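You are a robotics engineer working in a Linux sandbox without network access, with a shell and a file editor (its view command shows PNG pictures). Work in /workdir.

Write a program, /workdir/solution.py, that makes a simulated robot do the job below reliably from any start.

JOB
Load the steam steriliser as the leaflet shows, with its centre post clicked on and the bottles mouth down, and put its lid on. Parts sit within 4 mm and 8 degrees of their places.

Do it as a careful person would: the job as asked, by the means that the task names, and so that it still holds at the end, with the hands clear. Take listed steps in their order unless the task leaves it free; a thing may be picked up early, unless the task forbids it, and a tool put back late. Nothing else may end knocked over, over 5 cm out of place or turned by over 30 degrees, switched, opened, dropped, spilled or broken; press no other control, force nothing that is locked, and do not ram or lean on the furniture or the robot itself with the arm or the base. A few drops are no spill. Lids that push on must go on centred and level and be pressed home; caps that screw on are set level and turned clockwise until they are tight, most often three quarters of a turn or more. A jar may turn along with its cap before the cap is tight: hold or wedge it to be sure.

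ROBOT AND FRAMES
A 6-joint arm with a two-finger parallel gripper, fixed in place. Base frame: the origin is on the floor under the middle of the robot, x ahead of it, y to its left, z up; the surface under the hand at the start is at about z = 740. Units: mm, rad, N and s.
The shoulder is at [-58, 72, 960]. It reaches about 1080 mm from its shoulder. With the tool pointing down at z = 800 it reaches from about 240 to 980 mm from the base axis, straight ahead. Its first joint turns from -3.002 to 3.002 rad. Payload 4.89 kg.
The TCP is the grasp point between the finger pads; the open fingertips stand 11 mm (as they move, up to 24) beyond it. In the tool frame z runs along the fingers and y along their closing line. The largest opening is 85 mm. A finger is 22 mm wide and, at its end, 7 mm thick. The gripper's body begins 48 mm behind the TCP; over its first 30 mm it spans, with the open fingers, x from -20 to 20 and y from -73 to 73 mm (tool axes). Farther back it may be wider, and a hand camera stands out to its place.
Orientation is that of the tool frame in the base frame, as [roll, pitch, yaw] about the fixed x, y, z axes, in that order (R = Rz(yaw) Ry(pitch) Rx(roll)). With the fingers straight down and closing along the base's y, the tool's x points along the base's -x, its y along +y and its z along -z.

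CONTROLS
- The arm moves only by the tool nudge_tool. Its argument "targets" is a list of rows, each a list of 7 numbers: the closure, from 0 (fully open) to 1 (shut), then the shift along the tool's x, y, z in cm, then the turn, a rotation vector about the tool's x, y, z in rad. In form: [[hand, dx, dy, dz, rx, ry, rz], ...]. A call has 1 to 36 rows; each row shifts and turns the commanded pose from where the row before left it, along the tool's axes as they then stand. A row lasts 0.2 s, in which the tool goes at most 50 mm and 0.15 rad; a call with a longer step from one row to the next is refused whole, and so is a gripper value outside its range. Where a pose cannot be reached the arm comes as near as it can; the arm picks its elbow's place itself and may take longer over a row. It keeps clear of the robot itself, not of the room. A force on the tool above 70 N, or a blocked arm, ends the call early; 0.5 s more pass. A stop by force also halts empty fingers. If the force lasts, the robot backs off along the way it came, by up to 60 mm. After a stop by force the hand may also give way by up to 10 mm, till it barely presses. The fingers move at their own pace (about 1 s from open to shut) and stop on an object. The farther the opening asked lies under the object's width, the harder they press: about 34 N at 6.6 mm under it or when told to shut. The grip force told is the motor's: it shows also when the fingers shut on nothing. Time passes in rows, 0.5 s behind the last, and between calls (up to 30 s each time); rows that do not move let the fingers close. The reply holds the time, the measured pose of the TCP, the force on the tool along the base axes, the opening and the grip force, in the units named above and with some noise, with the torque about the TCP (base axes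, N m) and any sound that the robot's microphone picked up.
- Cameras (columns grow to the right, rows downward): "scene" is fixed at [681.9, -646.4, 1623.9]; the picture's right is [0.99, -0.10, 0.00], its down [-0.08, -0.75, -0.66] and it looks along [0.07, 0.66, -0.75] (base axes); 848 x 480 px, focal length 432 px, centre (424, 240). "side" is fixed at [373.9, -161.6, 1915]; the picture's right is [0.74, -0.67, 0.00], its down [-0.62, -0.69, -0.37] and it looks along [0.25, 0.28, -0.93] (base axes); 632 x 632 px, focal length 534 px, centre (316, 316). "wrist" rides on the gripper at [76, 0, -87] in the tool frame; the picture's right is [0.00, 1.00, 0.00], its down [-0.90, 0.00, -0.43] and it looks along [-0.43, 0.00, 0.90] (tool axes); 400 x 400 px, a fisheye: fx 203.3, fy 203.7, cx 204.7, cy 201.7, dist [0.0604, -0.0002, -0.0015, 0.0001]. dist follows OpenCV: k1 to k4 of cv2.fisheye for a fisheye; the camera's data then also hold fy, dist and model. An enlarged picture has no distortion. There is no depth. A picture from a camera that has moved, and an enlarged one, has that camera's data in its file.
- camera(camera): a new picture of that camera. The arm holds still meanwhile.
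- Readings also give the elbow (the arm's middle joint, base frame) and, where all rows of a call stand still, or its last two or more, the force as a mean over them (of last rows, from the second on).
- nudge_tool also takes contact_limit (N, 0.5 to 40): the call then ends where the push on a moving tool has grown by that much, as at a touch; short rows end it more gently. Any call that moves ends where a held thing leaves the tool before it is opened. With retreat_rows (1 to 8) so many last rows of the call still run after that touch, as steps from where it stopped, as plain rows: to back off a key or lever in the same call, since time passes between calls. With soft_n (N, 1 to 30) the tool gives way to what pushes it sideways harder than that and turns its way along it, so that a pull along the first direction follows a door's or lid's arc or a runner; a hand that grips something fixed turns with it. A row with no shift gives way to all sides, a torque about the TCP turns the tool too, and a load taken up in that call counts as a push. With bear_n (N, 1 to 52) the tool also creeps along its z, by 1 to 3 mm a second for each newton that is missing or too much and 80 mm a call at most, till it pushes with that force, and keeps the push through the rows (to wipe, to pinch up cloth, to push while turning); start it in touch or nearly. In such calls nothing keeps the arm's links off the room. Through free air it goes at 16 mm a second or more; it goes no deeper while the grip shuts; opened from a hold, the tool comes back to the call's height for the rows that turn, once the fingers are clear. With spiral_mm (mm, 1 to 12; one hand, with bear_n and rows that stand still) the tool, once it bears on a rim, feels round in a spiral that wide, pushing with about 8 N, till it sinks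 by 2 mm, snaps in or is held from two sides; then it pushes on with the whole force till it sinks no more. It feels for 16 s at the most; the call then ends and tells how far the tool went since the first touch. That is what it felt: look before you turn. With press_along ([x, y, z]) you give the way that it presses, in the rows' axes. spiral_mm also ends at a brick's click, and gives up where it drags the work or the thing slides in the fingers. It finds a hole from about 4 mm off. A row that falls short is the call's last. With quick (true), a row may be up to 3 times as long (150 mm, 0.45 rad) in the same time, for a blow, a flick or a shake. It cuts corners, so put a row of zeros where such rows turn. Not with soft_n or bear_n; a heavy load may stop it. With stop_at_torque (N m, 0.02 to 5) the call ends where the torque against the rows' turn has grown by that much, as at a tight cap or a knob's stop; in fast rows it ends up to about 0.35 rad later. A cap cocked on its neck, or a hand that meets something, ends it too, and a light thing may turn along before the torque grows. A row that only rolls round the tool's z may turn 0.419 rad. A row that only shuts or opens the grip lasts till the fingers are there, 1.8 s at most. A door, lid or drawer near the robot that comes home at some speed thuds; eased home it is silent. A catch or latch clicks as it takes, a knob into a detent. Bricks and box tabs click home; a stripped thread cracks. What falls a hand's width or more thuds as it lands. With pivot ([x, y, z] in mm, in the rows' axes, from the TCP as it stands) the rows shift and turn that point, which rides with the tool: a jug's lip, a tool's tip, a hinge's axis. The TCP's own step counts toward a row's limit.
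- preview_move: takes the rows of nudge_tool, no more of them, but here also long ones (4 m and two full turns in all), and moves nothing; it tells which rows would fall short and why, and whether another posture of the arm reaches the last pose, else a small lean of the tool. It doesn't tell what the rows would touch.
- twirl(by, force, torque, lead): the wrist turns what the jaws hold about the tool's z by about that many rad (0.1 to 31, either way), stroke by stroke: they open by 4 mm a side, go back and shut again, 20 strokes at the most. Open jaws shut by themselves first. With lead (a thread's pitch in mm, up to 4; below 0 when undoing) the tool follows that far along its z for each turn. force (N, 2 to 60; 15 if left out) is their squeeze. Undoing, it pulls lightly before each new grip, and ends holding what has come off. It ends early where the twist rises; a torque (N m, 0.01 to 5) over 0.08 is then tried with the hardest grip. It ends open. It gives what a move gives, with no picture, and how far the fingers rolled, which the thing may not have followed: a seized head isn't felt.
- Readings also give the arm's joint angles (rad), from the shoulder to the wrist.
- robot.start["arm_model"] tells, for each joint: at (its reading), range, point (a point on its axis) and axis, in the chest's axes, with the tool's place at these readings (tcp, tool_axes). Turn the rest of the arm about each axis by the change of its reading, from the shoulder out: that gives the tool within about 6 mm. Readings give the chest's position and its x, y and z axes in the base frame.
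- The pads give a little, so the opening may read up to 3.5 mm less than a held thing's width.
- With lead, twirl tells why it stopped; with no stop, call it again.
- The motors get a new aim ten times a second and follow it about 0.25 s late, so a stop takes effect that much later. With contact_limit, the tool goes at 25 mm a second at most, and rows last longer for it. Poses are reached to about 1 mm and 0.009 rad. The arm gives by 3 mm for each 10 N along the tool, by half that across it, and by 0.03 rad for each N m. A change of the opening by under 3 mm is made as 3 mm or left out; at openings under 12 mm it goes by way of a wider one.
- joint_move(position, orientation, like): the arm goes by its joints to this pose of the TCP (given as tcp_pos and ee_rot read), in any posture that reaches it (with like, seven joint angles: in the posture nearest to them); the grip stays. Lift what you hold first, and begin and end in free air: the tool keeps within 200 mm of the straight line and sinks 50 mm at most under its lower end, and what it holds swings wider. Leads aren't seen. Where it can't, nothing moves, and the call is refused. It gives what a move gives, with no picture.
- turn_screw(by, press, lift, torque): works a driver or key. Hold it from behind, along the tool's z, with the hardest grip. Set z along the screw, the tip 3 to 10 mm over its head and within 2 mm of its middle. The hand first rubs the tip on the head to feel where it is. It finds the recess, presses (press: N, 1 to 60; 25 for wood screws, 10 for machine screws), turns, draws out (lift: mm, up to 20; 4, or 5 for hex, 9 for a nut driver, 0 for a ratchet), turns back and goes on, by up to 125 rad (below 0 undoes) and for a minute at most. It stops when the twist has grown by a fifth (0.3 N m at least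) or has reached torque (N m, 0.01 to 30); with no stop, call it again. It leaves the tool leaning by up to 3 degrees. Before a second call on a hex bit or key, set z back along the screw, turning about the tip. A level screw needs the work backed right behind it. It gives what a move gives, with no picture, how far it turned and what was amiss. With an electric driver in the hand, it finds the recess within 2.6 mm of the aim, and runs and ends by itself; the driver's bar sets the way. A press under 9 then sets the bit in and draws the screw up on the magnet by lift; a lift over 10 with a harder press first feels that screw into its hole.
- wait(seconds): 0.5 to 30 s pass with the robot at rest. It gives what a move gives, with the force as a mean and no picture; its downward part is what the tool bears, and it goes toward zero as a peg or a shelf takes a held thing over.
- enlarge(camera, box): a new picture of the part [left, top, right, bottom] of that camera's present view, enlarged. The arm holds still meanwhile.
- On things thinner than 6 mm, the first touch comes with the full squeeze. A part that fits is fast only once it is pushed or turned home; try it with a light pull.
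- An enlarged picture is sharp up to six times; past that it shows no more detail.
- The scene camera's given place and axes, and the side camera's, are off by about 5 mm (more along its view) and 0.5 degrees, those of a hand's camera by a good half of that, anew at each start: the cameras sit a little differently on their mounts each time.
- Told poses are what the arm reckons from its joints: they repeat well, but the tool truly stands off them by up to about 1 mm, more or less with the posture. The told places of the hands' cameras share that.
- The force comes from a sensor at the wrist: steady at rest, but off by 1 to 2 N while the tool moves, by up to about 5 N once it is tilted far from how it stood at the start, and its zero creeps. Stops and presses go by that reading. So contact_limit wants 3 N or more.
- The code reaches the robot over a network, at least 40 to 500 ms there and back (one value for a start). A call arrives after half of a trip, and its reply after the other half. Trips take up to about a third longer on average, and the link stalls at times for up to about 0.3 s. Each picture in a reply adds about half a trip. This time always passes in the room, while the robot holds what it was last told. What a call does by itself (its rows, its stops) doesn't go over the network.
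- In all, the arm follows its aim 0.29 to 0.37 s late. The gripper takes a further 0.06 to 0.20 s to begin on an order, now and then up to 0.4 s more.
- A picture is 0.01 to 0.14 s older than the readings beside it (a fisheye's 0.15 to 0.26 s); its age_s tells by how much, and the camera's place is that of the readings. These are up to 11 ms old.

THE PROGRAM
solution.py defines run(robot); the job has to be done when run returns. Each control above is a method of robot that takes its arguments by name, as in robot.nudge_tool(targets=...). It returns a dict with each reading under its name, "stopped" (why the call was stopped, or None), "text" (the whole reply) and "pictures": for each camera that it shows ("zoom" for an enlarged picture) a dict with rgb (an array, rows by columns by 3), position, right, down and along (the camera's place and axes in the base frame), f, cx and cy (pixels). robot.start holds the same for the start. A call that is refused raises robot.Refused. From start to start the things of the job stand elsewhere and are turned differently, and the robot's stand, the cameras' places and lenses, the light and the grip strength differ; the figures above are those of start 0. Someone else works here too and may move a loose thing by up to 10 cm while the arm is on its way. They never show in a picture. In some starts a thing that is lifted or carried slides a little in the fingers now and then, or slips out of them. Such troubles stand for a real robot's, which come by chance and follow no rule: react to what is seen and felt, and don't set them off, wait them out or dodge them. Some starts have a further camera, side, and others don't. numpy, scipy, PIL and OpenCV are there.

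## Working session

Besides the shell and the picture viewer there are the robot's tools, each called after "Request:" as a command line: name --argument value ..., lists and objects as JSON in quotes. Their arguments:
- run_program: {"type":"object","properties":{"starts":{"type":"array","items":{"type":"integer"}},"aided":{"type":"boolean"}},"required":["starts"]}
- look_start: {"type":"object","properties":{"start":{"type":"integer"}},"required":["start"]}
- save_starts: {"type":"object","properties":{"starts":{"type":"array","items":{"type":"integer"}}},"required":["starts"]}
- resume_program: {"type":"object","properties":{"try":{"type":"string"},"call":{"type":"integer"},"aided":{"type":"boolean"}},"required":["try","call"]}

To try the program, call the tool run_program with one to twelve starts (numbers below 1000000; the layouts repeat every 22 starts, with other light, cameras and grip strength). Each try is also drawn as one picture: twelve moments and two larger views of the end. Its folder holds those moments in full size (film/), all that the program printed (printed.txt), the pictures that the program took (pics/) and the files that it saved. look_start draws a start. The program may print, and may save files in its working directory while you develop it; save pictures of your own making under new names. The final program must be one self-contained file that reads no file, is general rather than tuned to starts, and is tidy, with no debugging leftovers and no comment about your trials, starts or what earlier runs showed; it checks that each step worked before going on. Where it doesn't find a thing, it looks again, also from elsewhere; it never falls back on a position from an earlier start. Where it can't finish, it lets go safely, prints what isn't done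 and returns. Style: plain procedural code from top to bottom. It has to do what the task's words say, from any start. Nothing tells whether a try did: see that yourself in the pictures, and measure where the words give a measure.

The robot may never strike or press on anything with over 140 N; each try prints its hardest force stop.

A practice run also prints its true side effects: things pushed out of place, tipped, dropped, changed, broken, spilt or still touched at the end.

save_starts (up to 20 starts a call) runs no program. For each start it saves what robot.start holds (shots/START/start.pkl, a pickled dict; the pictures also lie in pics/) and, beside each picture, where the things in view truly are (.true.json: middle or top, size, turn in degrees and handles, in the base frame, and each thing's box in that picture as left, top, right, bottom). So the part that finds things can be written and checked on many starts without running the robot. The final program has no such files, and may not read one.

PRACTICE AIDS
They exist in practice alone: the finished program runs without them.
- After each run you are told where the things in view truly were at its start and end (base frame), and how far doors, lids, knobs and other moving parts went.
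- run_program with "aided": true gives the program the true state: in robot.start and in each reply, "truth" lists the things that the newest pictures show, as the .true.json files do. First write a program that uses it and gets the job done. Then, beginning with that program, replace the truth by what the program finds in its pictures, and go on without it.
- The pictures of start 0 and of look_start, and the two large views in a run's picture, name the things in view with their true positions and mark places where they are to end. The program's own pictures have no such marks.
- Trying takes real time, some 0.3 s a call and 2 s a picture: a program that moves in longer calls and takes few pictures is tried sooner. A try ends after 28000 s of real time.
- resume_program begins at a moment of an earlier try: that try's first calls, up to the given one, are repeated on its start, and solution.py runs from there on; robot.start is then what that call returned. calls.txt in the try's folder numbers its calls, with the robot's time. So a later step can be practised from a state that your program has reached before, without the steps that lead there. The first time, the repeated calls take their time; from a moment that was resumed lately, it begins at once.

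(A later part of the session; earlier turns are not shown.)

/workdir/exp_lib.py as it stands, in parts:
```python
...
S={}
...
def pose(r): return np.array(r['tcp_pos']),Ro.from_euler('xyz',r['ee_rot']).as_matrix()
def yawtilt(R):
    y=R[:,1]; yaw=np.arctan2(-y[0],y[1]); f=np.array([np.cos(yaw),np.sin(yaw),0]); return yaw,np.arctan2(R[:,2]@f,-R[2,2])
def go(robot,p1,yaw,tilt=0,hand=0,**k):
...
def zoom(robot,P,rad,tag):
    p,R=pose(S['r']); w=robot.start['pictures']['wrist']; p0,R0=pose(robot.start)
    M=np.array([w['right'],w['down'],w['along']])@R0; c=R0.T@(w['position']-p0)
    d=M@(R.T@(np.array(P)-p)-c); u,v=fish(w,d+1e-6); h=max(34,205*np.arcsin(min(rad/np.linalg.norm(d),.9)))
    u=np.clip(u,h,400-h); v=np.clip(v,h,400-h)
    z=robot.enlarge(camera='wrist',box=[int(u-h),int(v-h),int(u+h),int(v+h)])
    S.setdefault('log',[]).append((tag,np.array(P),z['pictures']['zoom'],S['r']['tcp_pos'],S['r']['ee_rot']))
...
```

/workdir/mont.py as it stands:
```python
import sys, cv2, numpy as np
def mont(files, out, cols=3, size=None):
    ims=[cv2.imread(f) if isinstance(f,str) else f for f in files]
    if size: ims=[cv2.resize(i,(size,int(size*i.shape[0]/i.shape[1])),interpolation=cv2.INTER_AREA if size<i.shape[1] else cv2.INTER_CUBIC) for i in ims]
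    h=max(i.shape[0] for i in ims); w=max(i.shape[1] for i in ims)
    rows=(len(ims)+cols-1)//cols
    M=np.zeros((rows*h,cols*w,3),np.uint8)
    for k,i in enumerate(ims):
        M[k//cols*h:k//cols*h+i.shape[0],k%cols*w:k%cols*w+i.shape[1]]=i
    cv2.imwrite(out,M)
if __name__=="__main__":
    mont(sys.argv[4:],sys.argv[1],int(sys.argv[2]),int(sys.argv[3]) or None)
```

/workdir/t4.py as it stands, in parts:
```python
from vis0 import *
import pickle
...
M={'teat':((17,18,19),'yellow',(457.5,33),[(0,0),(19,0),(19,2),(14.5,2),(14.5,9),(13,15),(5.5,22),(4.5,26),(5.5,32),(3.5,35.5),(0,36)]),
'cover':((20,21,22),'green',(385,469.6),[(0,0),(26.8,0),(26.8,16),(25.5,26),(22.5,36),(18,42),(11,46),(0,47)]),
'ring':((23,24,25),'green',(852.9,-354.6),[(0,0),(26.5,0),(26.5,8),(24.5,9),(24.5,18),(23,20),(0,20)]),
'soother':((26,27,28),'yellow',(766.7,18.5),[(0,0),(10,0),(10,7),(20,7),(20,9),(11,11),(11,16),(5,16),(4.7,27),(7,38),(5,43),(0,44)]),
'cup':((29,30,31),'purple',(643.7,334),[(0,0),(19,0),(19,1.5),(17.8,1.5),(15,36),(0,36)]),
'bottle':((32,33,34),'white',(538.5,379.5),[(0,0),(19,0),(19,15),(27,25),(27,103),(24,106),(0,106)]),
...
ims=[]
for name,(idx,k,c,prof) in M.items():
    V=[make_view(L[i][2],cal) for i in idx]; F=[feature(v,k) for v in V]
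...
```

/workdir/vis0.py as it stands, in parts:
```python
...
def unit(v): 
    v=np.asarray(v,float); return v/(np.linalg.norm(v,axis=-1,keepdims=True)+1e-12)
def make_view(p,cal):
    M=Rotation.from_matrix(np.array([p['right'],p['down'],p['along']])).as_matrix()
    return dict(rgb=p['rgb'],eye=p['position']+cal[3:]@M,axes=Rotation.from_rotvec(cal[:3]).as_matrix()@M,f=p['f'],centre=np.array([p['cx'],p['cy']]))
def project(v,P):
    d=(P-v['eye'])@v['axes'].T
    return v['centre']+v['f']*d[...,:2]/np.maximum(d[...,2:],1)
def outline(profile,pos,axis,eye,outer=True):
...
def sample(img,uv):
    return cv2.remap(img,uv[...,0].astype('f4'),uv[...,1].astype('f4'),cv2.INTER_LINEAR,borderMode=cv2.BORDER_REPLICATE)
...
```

View /workdir/tmp/a.png

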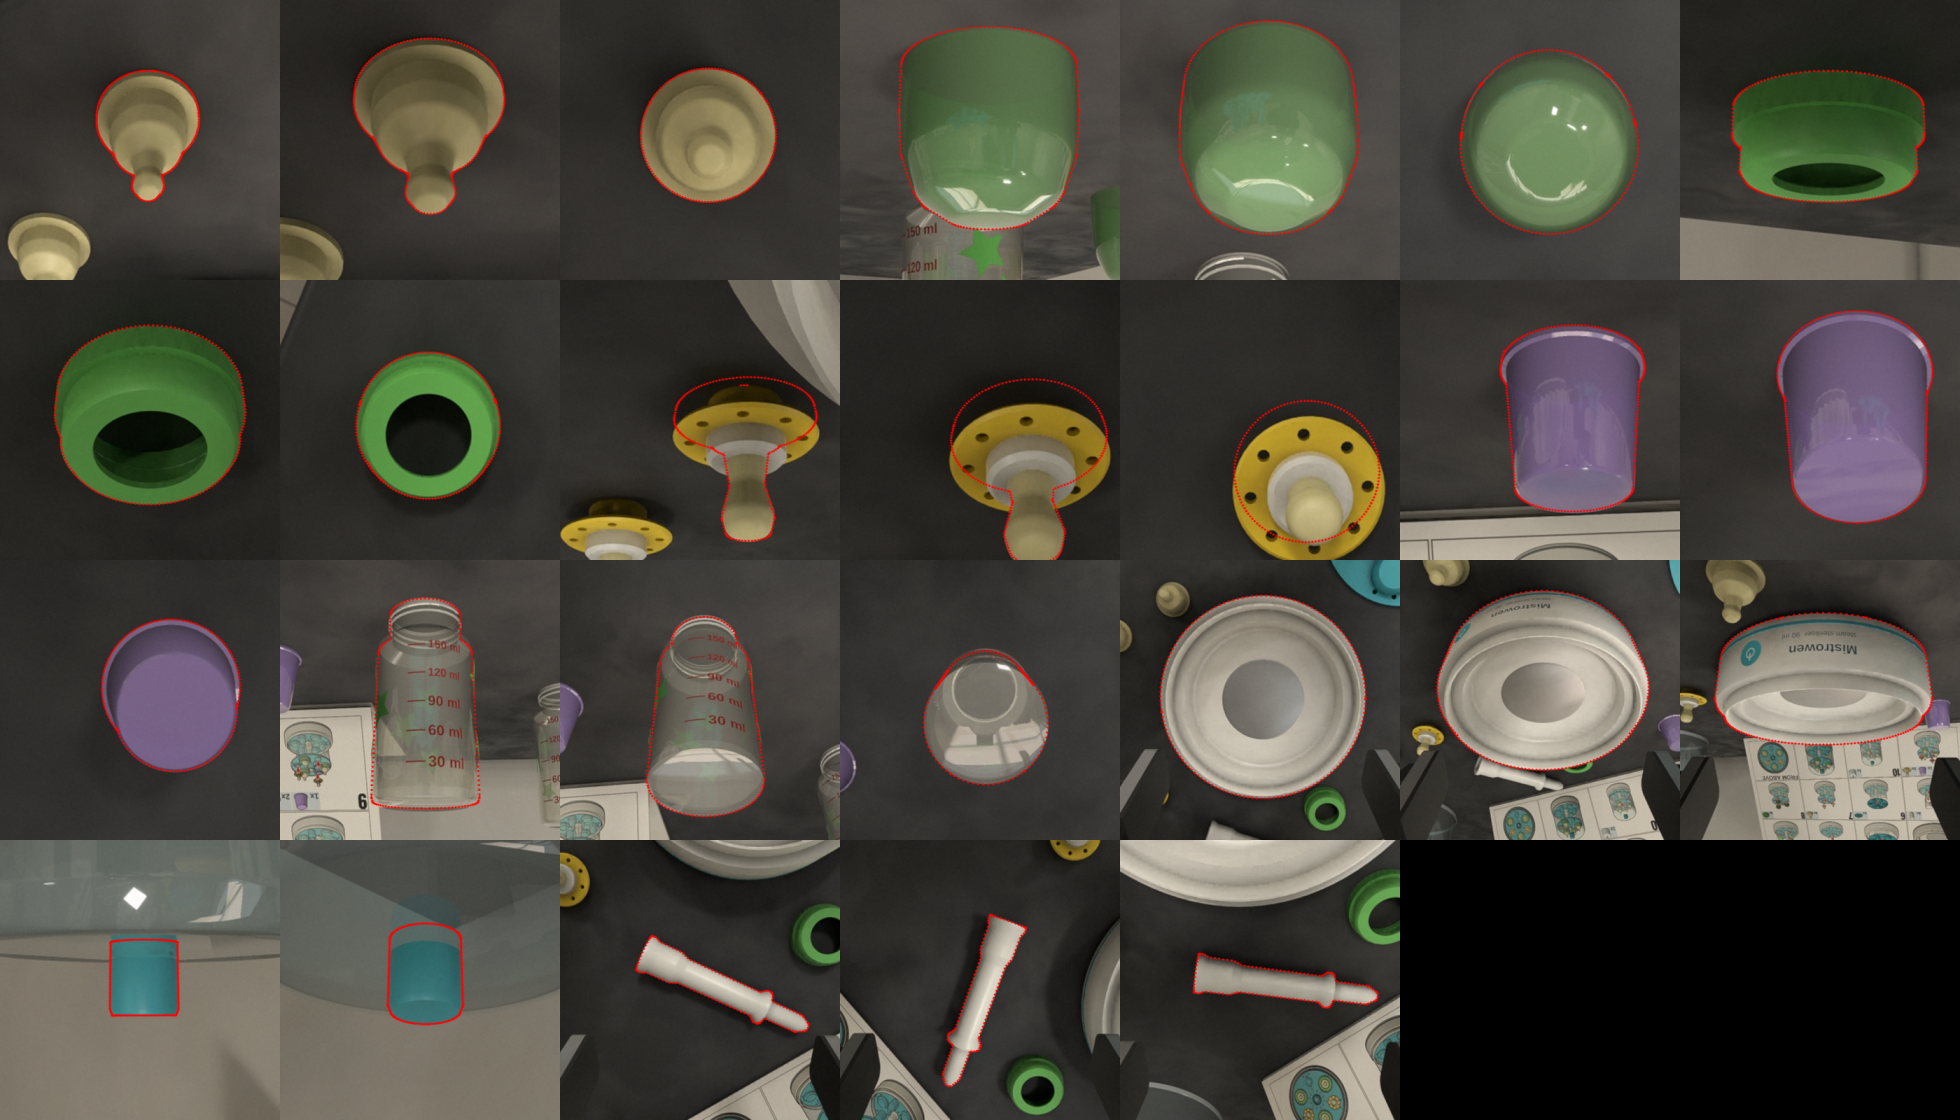

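```bash
cd /workdir; cat > t5.py <<'E'
from vis0 import *
import pickle
from scipy import ndimage as ni
from mont import mont
L=pickle.load(open('geo0.pkl','rb')); cal=np.load('cal0.npy')
def cmap(idx,cs,R,H,r0=2,step=0.25):
    rs=np.arange(r0,R,step); zs=np.arange(-1,H,step); ph=np.linspace(0,2*np.pi,72,endpoint=False)
    tot=0
    for i in idx:
        v=make_view(L[i][2],cal); g=np.log(cv2.GaussianBlur(v['rgb'].astype('f4').mean(2),(0,0),0.7)+10)
        gx=cv2.Sobel(g,-1,1,0)/8; gy=cv2.Sobel(g,-1,0,1)/8
        for c in cs:
            P=np.stack(np.broadcast_arrays(c[0]+rs[None,:,None]*np.cos(ph),c[1]+rs[None,:,None]*np.sin(ph),740+zs[:,None,None]),-1)
            uv=project(v,P); t=unit(np.roll(uv,1,2)-np.roll(uv,-1,2)); u2=uv.reshape(len(zs),-1,2)
            a=np.abs(sample(gx,u2).reshape(uv.shape[:3])*t[...,1]-sample(gy,u2).reshape(uv.shape[:3])*t[...,0])
            tot=tot+np.minimum(a,0.04).mean(-1)
    tot/=len(idx)*len(cs)
    pk=(tot==ni.maximum_filter(tot,7)); o=np.argsort(-tot[pk])[:7]; zz,rr=np.nonzero(pk)
    return [(float(rs[rr[k]]),float(zs[zz[k]]),round(float(tot[zz[k],rr[k]]*1000))) for k in o]
def st(c,yaw,angs,R): return [np.array(c)+R*np.array([np.cos(np.radians(yaw+a)),np.sin(np.radians(yaw+a))]) for a in angs]
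rc,ry=(404.31,256.45),-33.5; dc,dy=(708.28,-142.69),52.7
print('stub',cmap((0,1,5,6,7,8),[rc],14,40))
for R in (58,59,60,61,62): print('peg',R,cmap((0,1,6,7),st(rc,ry,(90,210,330),R),20,52,5,0.5)[:4])
for R in (58,59,60,61,62): print('mound',R,cmap((0,1,6,7),st(rc,ry,(30,150,270),R),30,24,15,0.5)[:4])
print('rack rim',cmap((0,1,6,7),[rc],97,10,88))
print('hub',cmap((9,11,12,13),[dc],18,38,5))
print('deck rim',cmap((9,10,11,12),[dc],96,14,86))
for R in (60,61,62,63,64): print('tpeg',R,cmap((9,10,11,12),st(dc,dy,(90,210,330),R),24,38,3,0.5)[:5])
for R in (61,62,63): print('sock',R,cmap((9,10,11,12),st(dc,dy,(30,150),R),20,20,8,0.5)[:5])
for R in (61,62,63): print('cpeg',R,cmap((9,10,11,12),st(dc,dy,(270,),R),20,30,4,0.5)[:5])
print('base',cmap((14,15,16),[(628.35,135.06)],110,70,30,0.5))
print('base',cmap((14,15,16),[(628.35,135.06)],101,70,75,0.5))
print('lid',cmap((38,41),[(1094.5,-5.2)],110,12,94,0.5)); print('lid',cmap((38,39,41,42),[(1094,-5.2)],25,215,10,0.5))
print('ring',cmap((23,24,25),[(853.38,-354.8)],28,23,10))
E
time python3 t5.py; python3 - <<'E'
import re
s=open('/workdir/t4.py').read()
s=s.replace("(766.7,18.5),[(0,0),(10,0),(10,7),(20,7),(20,9),(11,11),(11,16),(5,16),(4.7,27),(7,38),(5,43),(0,44)]","(772,18),[(0,0),(10,0),(10,9),(20,9),(20,11),(5,11),(4.7,26),(7,36),(5,41),(0,42)]").replace("for name,(idx,k,c,prof) in M.items():","for name,(idx,k,c,prof) in list(M.items())[3:4]:").replace("7,280","3,400")
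exec(s.replace("from vis0","import sys; sys.path.insert(0,'/workdir')\nfrom vis0"))
E
```

```text
stub [(7.0, 27.5, 39), (9.75, 4.5, 28), (10.5, 9.5, 27), (10.25, 12.5, 26), (9.75, 22.5, 23), (12.25, 22.0, 21), (5.75, -1.0, 21)]
peg 58 [(15.5, 6.0, 22), (9.5, 46.0, 20), (5.5, 47.5, 20), (18.0, 26.0, 20)]
peg 59 [(8.0, 47.0, 24), (16.5, 4.5, 24), (16.0, 7.5, 24), (16.5, 27.5, 20)]
peg 60 [(7.0, 46.5, 32), (16.0, 5.0, 26), (15.5, 28.0, 19), (10.0, -1.0, 18)]
peg 61 [(7.0, 46.0, 37), (16.5, 4.5, 26), (15.0, 27.5, 21), (11.0, -1.0, 18)]
peg 62 [(7.0, 46.0, 33), (16.0, 5.0, 25), (14.5, 29.0, 21), (11.0, -1.0, 19)]
mound 58 [(20.5, 16.0, 26), (23.0, 6.5, 25)]
mound 59 [(19.5, 16.0, 28), (24.5, 7.0, 27)]
mound 60 [(18.0, 16.0, 34), (24.5, 6.5, 29), (22.5, 21.0, 22)]
mound 61 [(18.0, 16.0, 38), (24.0, 6.0, 29), (20.5, 6.0, 23)]
mound 62 [(18.0, 16.0, 36), (24.5, 4.0, 28), (25.0, 9.0, 28), (21.0, 6.0, 24)]
rack rim [(93.5, 4.25, 39), (88.0, -0.5, 9), (88.0, 4.5, 9)]
hub [(8.25, 30.25, 40), (8.25, 30.5, 40), (8.25, 30.75, 40), (6.5, 29.75, 37), (12.75, 29.0, 36), (8.0, 32.5, 35), (7.75, 26.25, 33)]
deck rim [(93.0, 9.0, 40), (90.25, 7.75, 39), (93.0, 3.0, 38), (88.75, 5.5, 37), (93.75, 4.5, 37), (91.5, 1.0, 36), (88.0, 8.75, 34)]
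tpeg 60 [(19.0, 20.0, 33), (10.0, 20.0, 28), (19.5, 26.5, 27), (5.0, 34.0, 27), (19.5, 4.5, 27)]
tpeg 61 [(18.5, 20.0, 36), (5.0, 32.0, 30), (10.5, 21.0, 29), (8.5, 19.5, 28), (19.5, 5.0, 28)]
tpeg 62 [(18.5, 20.0, 35), (10.0, 20.0, 28), (5.0, 31.5, 27), (19.0, 4.0, 27), (21.5, 6.5, 27)]
tpeg 63 [(19.5, 20.0, 30), (8.0, 20.5, 28), (10.5, 20.0, 27), (22.5, 6.5, 27), (20.0, 14.0, 26)]
tpeg 64 [(20.5, 20.5, 29), (23.0, 6.5, 28), (8.0, 20.5, 28), (21.5, 11.0, 27), (9.5, 16.5, 26)]
sock 61 [(12.5, 8.5, 38), (13.0, 11.0, 38), (16.0, 11.5, 37), (16.5, 5.0, 36), (8.5, 6.0, 33)]
sock 62 [(13.0, 10.5, 38), (16.0, 11.0, 36), (15.5, 4.0, 35), (8.5, 6.5, 33), (8.0, 14.0, 32)]
sock 63 [(13.0, 7.5, 36), (14.5, 11.0, 36), (15.5, 4.0, 35), (9.0, 13.5, 32)]
cpeg 61 [(9.0, 18.5, 39), (16.0, 4.0, 28), (15.0, 16.0, 27), (14.5, 19.0, 26), (14.0, 11.0, 26)]
cpeg 62 [(9.0, 18.0, 37), (16.0, 3.5, 28), (14.5, 16.0, 26), (14.5, 8.5, 26), (18.5, 15.0, 25)]
cpeg 63 [(9.5, 17.5, 30), (16.5, 3.0, 28), (13.0, 5.5, 25), (18.0, 15.0, 25), (12.5, -0.5, 25)]
base [(98.0, 64.0, 38), (97.0, 53.0, 36), (96.5, 49.0, 36), (93.0, 49.0, 35), (91.0, 52.0, 35), (93.5, 56.5, 34), (106.5, 51.5, 34)]
base [(98.0, 64.0, 38), (97.0, 53.0, 36), (96.5, 49.0, 36), (93.0, 49.0, 35), (91.0, 52.0, 35), (93.5, 56.5, 34), (90.5, 55.5, 32)]
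lid [(106.5, 3.0, 39), (104.0, 6.5, 39), (103.0, -1.0, 38), (100.0, 2.5, 36), (96.0, 11.0, 23), (97.0, 7.5, 23)]
lid [(15.0, 211.0, 29), (16.5, 184.0, 19), (12.0, 170.5, 19), (22.5, 170.5, 16), (10.0, 156.5, 15), (24.0, 167.0, 13), (24.5, 185.0, 13)]
ring [(15.25, 20.5, 40), (15.25, 20.25, 40), (15.0, 20.25, 40), (15.25, 20.0, 40), (26.25, 8.25, 31), (22.5, 20.25, 30), (15.0, 18.25, 29)]
real	0m7.776s
user	0m7.412s
sys	0m0.951s
Traceback (most recent call last):
  File "<stdin>", line 4, in <module>
  File "<string>", line 36, in <module>
  File "<string>", line 32, in res
ValueError: attempt to get argmin of an empty sequence
```

```bash
cd /workdir; cat > t6.py <<'E'
exec(open('t5.py').read().split("rc,ry=")[0])
best=[]
for x in np.arange(768,775,1.):
    for y in np.arange(16,20,1.):
        m=cmap((26,27,28),[(x,y)],22,16,18,0.5); best.append((m[0][2],x,y,m[:2]))
best.sort(reverse=True); print(best[:4]); c=best[0][1:3]
print(cmap((26,27,28),[c],13,24,8)); print(cmap((26,27,28),[c],9,48,2))
ims=[]
prof=[(0,0),(10.5,0),(10.5,9),(20,9),(20,11),(5,11),(4.7,26),(7,36),(5,41),(0,42)]
for i in (26,27,28):
    v=make_view(L[i][2],cal); o=v['rgb'][:,:,::-1].copy()
    for u in project(v,outline(prof,np.r_[c,740],UP,v['eye'])[0]): cv2.circle(o,tuple((u*8).astype(int)),8,(0,0,255),-1,cv2.LINE_AA,3)
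    ims.append(o)
for i,c,cs in ((38,(1094.5,-5.2),[(104,0),(101,0),(104,165),(95,180),(16.5,181),(16.5,211)]),(15,(628.35,135.06),[(98,64),(96,64),(95,49),(86,49),(40,25)])):
    v=make_view(L[i][2],cal); o=v['rgb'][:,:,::-1].copy(); ph=np.linspace(0,6.28,40)
    for r,z in cs:
        for u in project(v,np.c_[c[0]+r*np.cos(ph),c[1]+r*np.sin(ph),740+z+0*ph]): cv2.circle(o,tuple((u*8).astype(int)),6,(0,0,255),-1,cv2.LINE_AA,3)
    ims.append(o)
mont(ims,'tmp/a.png',5,390)
E
python3 t6.py
cat exp_lib.py > solution.py; cat >> solution.py <<'E'
def run(robot):
    S['r']=robot.start; log=[]
    th=robot.start['truth']; th=th['things'] if isinstance(th,dict) else th
    b=[t for t in th if t['name']=='steriliser base'][0]['centre']; b0=np.arctan2(b[1],b[0]-60)
    p,R=pose(S['r']); go(robot,[p[0],p[1],1200],0)
    for r,tilt,azs in ((400,0,(-35,5,45)),(660,0.25,(52,29,6,-17,-40))):
        for a in azs:
            a=b0+np.radians(a)
            go(robot,[60+r*np.cos(a),r*np.sin(a),1230],a,tilt)
            z=robot.enlarge(camera='wrist',box=[110,70,300,260]); log.append(('survey',0,z['pictures']['zoom'],S['r']['tcp_pos'],S['r']['ee_rot']))
    for k in ('washed bottle','washed cover','steriliser lid'):
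      for t in [t for t in th if t['name']==k][:2]:
        c=np.array(t['centre']); a=np.arctan2(c[1],c[0]-60)
        if 'lid' in k:
            go(robot,[800,0,1100],0); go(robot,c+[-150*np.cos(a),-150*np.sin(a),180],a+2.7,-1.0); zoom(robot,c+[0,0,90],130,'lid')
        else:
            p,R=pose(S['r']); go(robot,[p[0],p[1],1050],*yawtilt(R)); go(robot,[c[0],c[1],1050],a); go(robot,c+[0,0,110],a); zoom(robot,c,90,k)
    if abs(b[0]-596)<1:
        go(robot,[800,0,1100],0); go(robot,[330,-10+420,1000],0.7)
        for hand in (0,0.35,0.6,0.8):
            P=[330,400]
            go(robot,P+[772],0.7,0,hand); robot.nudge_tool(targets=[[hand,0,0,0,0,0,0]]*3)
            r=robot.nudge_tool(targets=[[hand,0,0,0.1,0,0,0]]*30,contact_limit=4); print(hand,r['text'][:330].replace('\n','; '))
            r=robot.wait(seconds=0.5); print('  wait',r['tcp_pos'],r['mean force'])
            r=robot.nudge_tool(targets=[[hand,0,0,0.2,0,0,0]]+[[hand,0,0,0,0,0,0]]*3); print('  +2',r['tcp_pos'],r['mean force'])
            r=robot.nudge_tool(targets=[[hand,0,0,0,0,0,0]]*3); print('  +0',r['tcp_pos'],r['mean force'])
            r=robot.nudge_tool(targets=[[hand,0,0,-2,0,0,0]]+[[hand,0,0,0,0,0,0]]*3); print('  -20',r['tcp_pos'],r['mean force']); S['r']=r
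        print(robot.preview_move(targets=[[0,-5,0,0,0,0,0]]))
    pickle.dump(log+S['log'],open('log.pkl','wb'))
E
```

```text
[(35, np.float64(773.0), np.float64(18.0), [(21.0, 11.5, 35), (18.0, 14.5, 16)]), (33, np.float64(772.0), np.float64(18.0), [(21.0, 12.0, 33), (18.5, -1.0, 15)]), (30, np.float64(771.0), np.float64(18.0), [(21.0, 12.5, 30), (18.0, 1.0, 14)]), (29, np.float64(774.0), np.float64(18.0), [(21.5, 10.5, 29), (21.5, 6.5, 22)])]
[(11.5, 18.0, 33), (11.75, 12.75, 23), (10.0, 19.5, 20), (11.0, 0.5, 18), (9.0, -1.0, 17), (10.5, 21.75, 17), (8.5, 21.0, 16)]
[(7.5, 34.5, 24), (7.5, 35.75, 23), (6.0, 40.75, 22), (6.25, 19.25, 17), (5.0, 26.75, 17), (8.5, 21.0, 16), (7.0, 32.0, 16)]
```

View /workdir/tmp/a.png

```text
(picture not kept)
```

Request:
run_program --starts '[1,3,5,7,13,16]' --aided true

```text
start 1: the program ran to its end; ended at 142 s after 67 calls; force stops 0; side effects: none; picture: runs/007_start1/film.png
truly, at the start (base frame, mm): steriliser base middle [596.0, 89.0, 772.0], turned -43.0 degrees; bottle rack middle [337.0, 186.0, 763.0], turned 49.0 degrees; teat deck middle [675.0, -176.0, 756.0], turned 135.0 degrees; steriliser lid middle [1087.0, 35.0, 845.0], turned 98.0 degrees; washed bottle middle [526.0, 389.0, 793.0], turned 134.0 degrees; washed cover middle [236.0, 422.0, 764.0], turned -24.0 degrees; washed teat middle [462.0, -9.0, 758.0], turned 150.0 degrees; washed ring middle [851.0, -152.0, 750.0], turned 40.0 degrees; washed bottle middle [537.0, 501.0, 793.0], turned -167.0 degrees; washed cover middle [202.0, 317.0, 764.0], turned -83.0 degrees; washed teat middle [502.0, 224.0, 758.0], turned 113.0 degrees; washed ring middle [909.0, -266.0, 750.0], turned 174.0 degrees; washed bottle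 middle [406.0, 508.0, 793.0], turned -117.0 degrees; washed cover middle [410.0, 362.0, 764.0], turned -76.0 degrees; washed teat middle [804.0, -55.0, 758.0], turned -25.0 degrees; washed ring middle [803.0, 118.0, 750.0], turned 4.0 degrees
truly, at the end (base frame, mm): steriliser base middle [596.0, 89.0, 772.0], turned -43.0 degrees; bottle rack middle [337.0, 186.0, 763.0], turned 49.0 degrees; teat deck middle [675.0, -176.0, 756.0], turned 135.0 degrees; steriliser lid middle [1087.0, 35.0, 845.0], turned 98.0 degrees; washed bottle middle [526.0, 389.0, 793.0], turned 134.0 degrees; washed cover middle [236.0, 422.0, 764.0], turned -24.0 degrees; washed teat middle [462.0, -9.0, 758.0], turned 150.0 degrees; washed ring middle [851.0, -152.0, 750.0], turned 40.0 degrees; washed bottle middle [537.0, 501.0, 793.0], turned -167.0 degrees; washed cover middle [202.0, 317.0, 764.0], turned -83.0 degrees; washed teat middle [502.0, 224.0, 758.0], turned 113.0 degrees; washed ring middle [909.0, -266.0, 750.0], turned 174.0 degrees; washed bottle middle [406.0, 508.0, 793.0], turned -117.0 degrees; washed cover middle [410.0, 362.0, 764.0], turned -76.0 degrees; washed teat middle [804.0, -55.0, 758.0], turned -25.0 degrees; washed ring middle [803.0, 118.0, 750.0], turned 4.0 degrees
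0.59, 5.61]
  +0 [329.1, 400.1, 764.1] [-0.3, -0.7, 5.71]
  -20 [329.3, 399.9, 781.9] [0.55, -0.53, -0.53]
{'stopped': None, 'text': 'every row is in reach', 'every row is in reach': '', 'truth': [{'name': 'steriliser base', 'centre': [596.0, 89.0, 772.0], 'size': [216.0, 216.0, 64.0], 'yaw': -43.0, 'tilt': 0, 'foot_top_z': [740.0, 804.0]}, {'name': 'bottle rack', 'centre': [337.0, 186.0, 763.0], 'size': [187.0, 187.0, 46.0], 'yaw': 49.0, 'tilt': 0, 'foot_top_z': [740.0, 786.0]}, {'name': 'teat deck', 'centre': [675.0, -176.0, 756.0], 'size': [184.0, 184.0, 32.0], 'yaw': 135.0, 'tilt': 0, 'foot_top_z': [740.0, 772.0]}, {'name': 'steriliser lid', 'centre': [1087.0, 35.0, 845.0], 'size': [208.0, 208.0, 211.0], 'yaw': 98.0, 'tilt': 0, 'foot_top_z': [740.0, 951.0]}, {'name': 'washed bottle', 'centre': [526.0, 389.0, 793.0], 'size': [54.0, 54.0, 106.0], 'yaw': 134.0, 'tilt': 180, 'foot_top_z': [740.0, 846.0]}, {'name': 'washed cover', 'centre': [236.0, 422.0, 764.0], 'size': [54.0, 54.0, 47.0], 'yaw': -24.0, 'tilt': 0, 'foot_top_z': [740.0, 787.0]}, {'name': 'washed teat', 'centre': [462.0, -9.0, 758.0], 'size': [38.0, 38.0, 36.0], 'yaw': 150.0, 'tilt': 0, 'foot_top_z': [740.0, 776.0]}, {'name': 'washed ring', 'centre': [851.0, -152.0, 750.0], 'size': [53.0, 53.0, 20.0], 'yaw': 40.0, 'tilt': 0, 'foot_top_z': [740.0, 760.0]}, {'name': 'washed bottle', 'centre': [537.0, 501.0, 793.0], 'size': [54.0, 54.0, 106.0], 'yaw': -167.0, 'tilt': 180, 'foot_top_z': [740.0, 846.0]}, {'name': 'washed cover', 'centre': [202.0, 317.0, 764.0], 'size': [54.0, 54.0, 47.0], 'yaw': -83.0, 'tilt': 0, 'foot_top_z': [740.0, 787.0]}, {'name': 'washed teat', 'centre': [502.0, 224.0, 758.0], 'size': [38.0, 38.0, 36.0], 'yaw': 113.0, 'tilt': 0, 'foot_top_z': [740.0, 776.0]}, {'name': 'washed ring', 'centre':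 [909.0, -266.0, 750.0], 'size': [53.0, 53.0, 20.0], 'yaw': 174.0, 'tilt': 0, 'foot_top_z': [740.0, 760.0]}, {'name': 'washed bottle', 'centre': [406.0, 508.0, 793.0], 'size': [54.0, 54.0, 106.0], 'yaw': -117.0, 'tilt': 180, 'foot_top_z': [740.0, 846.0]}, {'name': 'washed cover', 'centre': [410.0, 362.0, 764.0], 'size': [54.0, 54.0, 47.0], 'yaw': -76.0, 'tilt': 0, 'foot_top_z': [740.0, 787.0]}, {'name': 'washed teat', 'centre': [804.0, -55.0, 758.0], 'size': [38.0, 38.0, 36.0], 'yaw': -25.0, 'tilt': 0, 'foot_top_z': [740.0, 776.0]}, {'name': 'washed ring', 'centre': [803.0, 118.0, 750.0], 'size': [53.0, 53.0, 20.0], 'yaw': 4.0, 'tilt': 0, 'foot_top_z': [740.0, 760.0]}], 'pictures': {}}

start 3: the program ran to its end; ended at 74 s after 36 calls; force stops 0; side effects: none; picture: runs/007_start3/film.png
truly, at the start (base frame, mm): steriliser base middle [665.0, 170.0, 772.0], turned -45.0 degrees; bottle rack middle [352.0, 264.0, 763.0], turned -113.0 degrees; teat deck middle [794.0, -91.0, 756.0], turned -38.0 degrees; steriliser lid middle [1094.0, -8.0, 845.0], turned -20.0 degrees; washed bottle middle [518.0, 402.0, 793.0], turned 108.0 degrees; washed cover middle [385.0, 499.0, 764.0], turned 41.0 degrees; washed teat middle [618.0, 4.0, 758.0], turned 179.0 degrees; washed ring middle [871.0, -289.0, 750.0], turned 86.0 degrees; washed bottle middle [584.0, 465.0, 793.0], turned -175.0 degrees; washed cover middle [582.0, 325.0, 764.0], turned -143.0 degrees; washed teat middle [491.0, 111.0, 758.0], turned -46.0 degrees; washed ring middle [858.0, 70.0, 750.0], turned -161.0 degrees; washed bottle middle [459.0, 626.0, 793.0], turned -120.0 degrees; washed cover middle [306.0, 555.0, 764.0], turned -24.0 degrees; washed teat middle [534.0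, -16.0, 758.0], turned -36.0 degrees; washed ring middle [858.0, 205.0, 750.0], turned 139.0 degrees
truly, at the end (base frame, mm): steriliser base middle [665.0, 170.0, 772.0], turned -45.0 degrees; bottle rack middle [352.0, 264.0, 763.0], turned -113.0 degrees; teat deck middle [794.0, -91.0, 756.0], turned -38.0 degrees; steriliser lid middle [1094.0, -8.0, 845.0], turned -20.0 degrees; washed bottle middle [518.0, 402.0, 793.0], turned 108.0 degrees; washed cover middle [385.0, 499.0, 764.0], turned 41.0 degrees; washed teat middle [618.0, 4.0, 758.0], turned 179.0 degrees; washed ring middle [871.0, -289.0, 750.0], turned 86.0 degrees; washed bottle middle [584.0, 465.0, 793.0], turned -175.0 degrees; washed cover middle [582.0, 325.0, 764.0], turned -143.0 degrees; washed teat middle [491.0, 111.0, 758.0], turned -46.0 degrees; washed ring middle [858.0, 70.0, 750.0], turned -161.0 degrees; washed bottle middle [459.0, 626.0, 793.0], turned -120.0 degrees; washed cover middle [306.0, 555.0, 764.0], turned -24.0 degrees; washed teat middle [534.0, -16.0, 758.0], turned -36.0 degrees; washed ring middle [858.0, 205.0, 750.0], turned 139.0 degrees

start 5: the program ran to its end; ended at 59 s after 36 calls; force stops 0; side effects: none; picture: runs/007_start5/film.png
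truly, at the start (base frame, mm): steriliser base middle [594.0, 170.0, 772.0], turned -45.0 degrees; bottle rack middle [342.0, 271.0, 763.0], turned -31.0 degrees; teat deck middle [742.0, -108.0, 756.0], turned 63.0 degrees; steriliser lid middle [1090.0, 47.0, 845.0], turned 55.0 degrees; washed bottle middle [584.0, 449.0, 793.0], turned 152.0 degrees; washed cover middle [214.0, 380.0, 764.0], turned -168.0 degrees; washed teat middle [433.0, 106.0, 758.0], turned 163.0 degrees; washed ring middle [825.0, -315.0, 750.0], turned -141.0 degrees; washed bottle middle [416.0, 468.0, 793.0], turned -169.0 degrees; washed cover middle [276.0, 513.0, 764.0], turned 28.0 degrees; washed teat middle [506.0, 38.0, 758.0], turned -83.0 degrees; washed ring middle [1010.0, -195.0, 750.0], turned 106.0 degrees; washed bottle middle [465.0, 624.0, 793.0], turned -126.0 degrees; washed cover middle [598.0, 574.0, 764.0], turned -90.0 degrees; washed teat middle [612.0, -17.0, 758.0], turned 139.0 degrees; washed ring middle [839.0, 93.0, 750.0], turned 101.0 degrees
truly, at the end (base frame, mm): steriliser base middle [594.0, 170.0, 772.0], turned -45.0 degrees; bottle rack middle [342.0, 271.0, 763.0], turned -31.0 degrees; teat deck middle [742.0, -108.0, 756.0], turned 63.0 degrees; steriliser lid middle [1090.0, 47.0, 845.0], turned 55.0 degrees; washed bottle middle [584.0, 449.0, 793.0], turned 152.0 degrees; washed cover middle [214.0, 380.0, 764.0], turned -168.0 degrees; washed teat middle [433.0, 106.0, 758.0], turned 163.0 degrees; washed ring middle [825.0, -315.0, 750.0], turned -141.0 degrees; washed bottle middle [416.0, 468.0, 793.0], turned -169.0 degrees; washed cover middle [276.0, 513.0, 764.0], turned 28.0 degrees; washed teat middle [506.0, 38.0, 758.0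], turned -83.0 degrees; washed ring middle [1010.0, -195.0, 750.0], turned 106.0 degrees; washed bottle middle [465.0, 624.0, 793.0], turned -126.0 degrees; washed cover middle [598.0, 574.0, 764.0], turned -90.0 degrees; washed teat middle [612.0, -17.0, 758.0], turned 139.0 degrees; washed ring middle [839.0, 93.0, 750.0], turned 101.0 degrees
short [ 584.  449. 1050.] [ 581.   448.7 1047.8] None

start 7: the program ran to its end; ended at 68 s after 36 calls; force stops 0; side effects: none; picture: runs/007_start7/film.png
truly, at the start (base frame, mm): steriliser base middle [664.0, 324.0, 772.0], turned -45.0 degrees; bottle rack middle [458.0, 512.0, 763.0], turned -50.0 degrees; teat deck middle [769.0, 84.0, 756.0], turned -47.0 degrees; steriliser lid middle [1111.0, 212.0, 845.0], turned 169.0 degrees; washed bottle middle [636.0, 607.0, 793.0], turned 107.0 degrees; washed cover middle [186.0, 530.0, 764.0], turned -31.0 degrees; washed teat middle [347.0, 327.0, 758.0], turned -149.0 degrees; washed ring middle [850.0, -44.0, 750.0], turned 40.0 degrees; washed bottle middle [565.0, 676.0, 793.0], turned -164.0 degrees; washed cover middle [318.0, 599.0, 764.0], turned -23.0 degrees; washed teat middle [511.0, 250.0, 758.0], turned -114.0 degrees; washed ring middle [912.0, -87.0, 750.0], turned -52.0 degrees; washed bottle middle [471.0, 717.0, 793.0], turned -117.0 degrees; washed cover middle [363.0, 762.0, 764.0], turned 115.0 degrees; washed teat middle [859.0, 280.0, 758.0], turned -109.0 degrees; washed ring middle [812.0, 434.0, 750.0], turned -167.0 degrees
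truly, at the end (base frame, mm): steriliser base middle [664.0, 324.0, 772.0], turned -45.0 degrees; bottle rack middle [458.0, 512.0, 763.0], turned -50.0 degrees; teat deck middle [769.0, 84.0, 756.0], turned -47.0 degrees; steriliser lid middle [1111.0, 212.0, 845.0], turned 169.0 degrees; washed bottle middle [636.0, 607.0, 793.0], turned 107.0 degrees; washed cover middle [186.0, 530.0, 764.0], turned -31.0 degrees; washed teat middle [347.0, 327.0, 758.0], turned -149.0 degrees; washed ring middle [850.0, -44.0, 750.0], turned 40.0 degrees; washed bottle middle [565.0, 676.0, 793.0], turned -164.0 degrees; washed cover middle [318.0, 599.0, 764.0], turned -23.0 degrees; washed teat middle [511.0, 250.0, 758.0], turned -114.0 degrees; washed ring middle [912.0, -87.0, 750.0], turned -52.0 degrees; washed bottle middle [471.0, 717.0, 793.0], turned -117.0 degrees; washed cover middle [363.0, 762.0, 764.0], turned 115.0 degrees; washed teat middle [859.0, 280.0, 758.0], turned -109.0 degrees; washed ring middle [812.0, 434.0, 750.0], turned -167.0 degrees
short [ 963.96152606  182.34047909 1025.        ] [ 847.2   54.4 1078. ] None

start 13: the program ran to its end; ended at 58 s after 36 calls; force stops 0; side effects: none; picture: runs/007_start13/film.png
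truly, at the start (base frame, mm): steriliser base middle [693.0, 229.0, 772.0], turned -48.0 degrees; bottle rack middle [398.0, 322.0, 763.0], turned -122.0 degrees; teat deck middle [832.0, -25.0, 756.0], turned -47.0 degrees; steriliser lid middle [1075.0, 85.0, 845.0], turned 159.0 degrees; washed bottle middle [488.0, 486.0, 793.0], turned 117.0 degrees; washed cover middle [289.0, 444.0, 764.0], turned -94.0 degrees; washed teat middle [544.0, 118.0, 758.0], turned 131.0 degrees; washed ring middle [956.0, -216.0, 750.0], turned -88.0 degrees; washed bottle middle [562.0, 605.0, 793.0], turned -155.0 degrees; washed cover middle [182.0, 518.0, 764.0], turned 14.0 degrees; washed teat middle [642.0, -48.0, 758.0], turned 19.0 degrees; washed ring middle [1001.0, -111.0, 750.0], turned 170.0 degrees; washed bottle middle [486.0, 658.0, 793.0], turned -150.0 degrees; washed cover middle [311.0, 542.0, 764.0], turned -48.0 degrees; washed teat middle [592.0, 48.0, 758.0], turned 177.0 degrees; washed ring middle [872.0, 153.0, 750.0], turned -33.0 degrees
truly, at the end (base frame, mm): steriliser base middle [693.0, 229.0, 772.0], turned -48.0 degrees; bottle rack middle [398.0, 322.0, 763.0], turned -122.0 degrees; teat deck middle [832.0, -25.0, 756.0], turned -47.0 degrees; steriliser lid middle [1075.0, 85.0, 845.0], turned 159.0 degrees; washed bottle middle [488.0, 486.0, 793.0], turned 117.0 degrees; washed cover middle [289.0, 444.0, 764.0], turned -94.0 degrees; washed teat middle [544.0, 118.0, 758.0], turned 131.0 degrees; washed ring middle [956.0, -216.0, 750.0], turned -88.0 degrees; washed bottle middle [562.0, 605.0, 793.0], turned -155.0 degrees; washed cover middle [182.0, 518.0, 764.0], turned 14.0 degrees; washed teat middle [642.0, -48.0,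 758.0], turned 19.0 degrees; washed ring middle [1001.0, -111.0, 750.0], turned 170.0 degrees; washed bottle middle [486.0, 658.0, 793.0], turned -150.0 degrees; washed cover middle [311.0, 542.0, 764.0], turned -48.0 degrees; washed teat middle [592.0, 48.0, 758.0], turned 177.0 degrees; washed ring middle [872.0, 153.0, 750.0], turned -33.0 degrees
short [ 679.75695081 -226.93902688 1230.        ] [ 678.6 -226.7 1228.3] None
short [ 488.  486. 1050.] [ 488.2  486.8 1052.1] None

start 16: the program ran to its end; ended at 56 s after 36 calls; force stops 0; side effects: none; picture: runs/007_start16/film.png
truly, at the start (base frame, mm): steriliser base middle [589.0, 155.0, 772.0], turned -42.0 degrees; bottle rack middle [345.0, 282.0, 763.0], turned -44.0 degrees; teat deck middle [680.0, -79.0, 756.0], turned 49.0 degrees; steriliser lid middle [1101.0, 59.0, 845.0], turned 101.0 degrees; washed bottle middle [435.0, 410.0, 793.0], turned 115.0 degrees; washed cover middle [206.0, 410.0, 764.0], turned 146.0 degrees; washed teat middle [523.0, 387.0, 758.0], turned 6.0 degrees; washed ring middle [904.0, -281.0, 750.0], turned 13.0 degrees; washed bottle middle [468.0, 516.0, 793.0], turned -152.0 degrees; washed cover middle [287.0, 486.0, 764.0], turned -43.0 degrees; washed teat middle [469.0, 30.0, 758.0], turned -88.0 degrees; washed ring middle [878.0, -106.0, 750.0], turned -120.0 degrees; washed bottle middle [407.0, 579.0, 793.0], turned -125.0 degrees; washed cover middle [378.0, 474.0, 764.0], turned 137.0 degrees; washed teat middle [409.0, 116.0, 758.0], turned 45.0 degrees; washed ring middle [726.0, 262.0, 750.0], turned 133.0 degrees
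truly, at the end (base frame, mm): steriliser base middle [589.0, 155.0, 772.0], turned -42.0 degrees; bottle rack middle [345.0, 282.0, 763.0], turned -44.0 degrees; teat deck middle [680.0, -79.0, 756.0], turned 49.0 degrees; steriliser lid middle [1101.0, 59.0, 845.0], turned 101.0 degrees; washed bottle middle [435.0, 410.0, 793.0], turned 115.0 degrees; washed cover middle [206.0, 410.0, 764.0], turned 146.0 degrees; washed teat middle [523.0, 387.0, 758.0], turned 6.0 degrees; washed ring middle [904.0, -281.0, 750.0], turned 13.0 degrees; washed bottle middle [468.0, 516.0, 793.0], turned -152.0 degrees; washed cover middle [287.0, 486.0, 764.0], turned -43.0 degrees; washed teat middle [469.0, 30.0, 758.0], turned -88.0 degrees; washed ring middle [878.0, -106.0, 750.0], turned -120.0 degrees; washed bottle middle [407.0, 579.0, 793.0], turned -125.0 degrees; washed cover middle [378.0, 474.0, 764.0], turned 137.0 degrees; washed teat middle [409.0, 116.0, 758.0], turned 45.0 degrees; washed ring middle [726.0, 262.0, 750.0], turned 133.0 degrees
short [ 435.  410. 1050.] [ 435.3  411.  1052.3] None
short [ 800.    0. 1100.] [ 802.     1.7 1099.1] None
```

```bash
cd /workdir; cut -c1-420 runs/007_start1/printed.txt | grep -v "^{"; python3 -c "
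import pickle,cv2
from mont import mont
ims=[]
for s in (3,5,7):
  L=pickle.load(open(f'runs/007_start{s}/log.pkl','rb'))
  for i,l in enumerate(L):
    o=l[2]['rgb'][:,:,::-1].copy(); cv2.putText(o,f'{s} {i} {l[2][\"f\"]}',(5,20),0,0.6,(0,255,255),1); ims.append(o)
mont(ims[:20],'tmp/a.png',5,380)
"
```

```text
short [ 202.  317. 1050.] [ 213.5  351.8 1050.5] None
short [ 800.    0. 1100.] [ 801.8    1.7 1097.7] None
0 t: 94.3; tcp_pos: [329.6, 400.8, 750.7]; ee_rot: [-3.141, 0.0, -2.438]; force: [-0.2, -0.5, 0.6]; moment: [0.05, -0.05, 0.0]; finger_gap: 85.2; finger_force: 0.0; joint angles: [0.696, 0.454, 0.0, 2.217, 2.67, 1.571, -0.007]; elbow: [198.1, 125.0, 1341.9]; joints allow a turn about the tool's z of: [2.967, -2.967]; chest position: [-0.0, 
  wait [329.6, 400.8, 750.7] [-0.13, -0.41, 0.75]
  +2 [329.7, 400.8, 750.6] [-1.07, -1.03, 5.49]
  +0 [329.7, 400.8, 750.6] [-1.14, -1.02, 5.66]
  -20 [329.4, 400.6, 768.2] [0.29, -1.23, 0.17]
0.35 t: 108.3; tcp_pos: [330.4, 399.9, 759.8]; ee_rot: [3.14, 0.0, -2.438]; force: [-0.3, -0.7, 0.9]; moment: [0.11, -0.04, 0.02]; finger_gap: 55.2; finger_force: 0.0; joint angles: [0.695, 0.429, 0.0, 2.215, 2.644, 1.569, -0.009]; elbow: [191.2, 118.9, 1346.0]; joints allow a turn about the tool's z of: [2.967, -2.967]; chest position: [-0.0,
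  wait [330.4, 399.9, 759.8] [-0.34, -0.52, 0.56]
  +2 [330.4, 400.0, 759.7] [-1.36, -1.16, 5.42]
  +0 [330.4, 400.0, 759.7] [-1.35, -1.16, 5.48]
  -20 [330.4, 399.8, 777.6] [0.59, -0.17, -0.3]
0.6 t: 121.5; tcp_pos: [330.3, 400.0, 762.8]; ee_rot: [3.14, 0.0, -2.447]; force: [0.4, -0.7, 0.0]; moment: [0.1, 0.05, 0.01]; finger_gap: 34.5; finger_force: 0.1; joint angles: [0.695, 0.421, 0.0, 2.215, 2.635, 1.569, 0.0]; elbow: [189.1, 116.0, 1347.9]; joints allow a turn about the tool's z of: [2.967, -2.967]; chest position: [-0.0, -0.1,
  wait [330.3, 400.0, 762.8] [0.4, -0.87, 0.27]
  +2 [330.3, 400.0, 762.8] [-0.67, -1.47, 5.4]
  +0 [330.3, 400.1, 762.8] [-0.7, -1.43, 5.45]
  -20 [330.4, 399.8, 781.5] [0.68, -0.3, -0.19]
0.8 t: 134.5; tcp_pos: [329.1, 400.1, 764.1]; ee_rot: [3.14, 0.0, -2.438]; force: [1.2, 0.2, 0.7]; moment: [0.0, 0.14, 0.01]; finger_gap: 17.1; finger_force: 0.0; joint angles: [0.696, 0.417, 0.0, 2.217, 2.634, 1.569, -0.007]; elbow: [187.9, 116.0, 1348.8]; joints allow a turn about the tool's z of: [2.967, -2.967]; chest position: [-0.0, -0.
  wait [329.1, 400.1, 764.1] [0.78, 0.09, 0.62]
  +2 [329.1, 400.1, 764.1] [-0.26, -0.59, 5.61]
  +0 [329.1, 400.1, 764.1] [-0.3, -0.7, 5.71]
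  -20 [329.3, 399.9, 781.9] [0.55, -0.53, -0.53]
```

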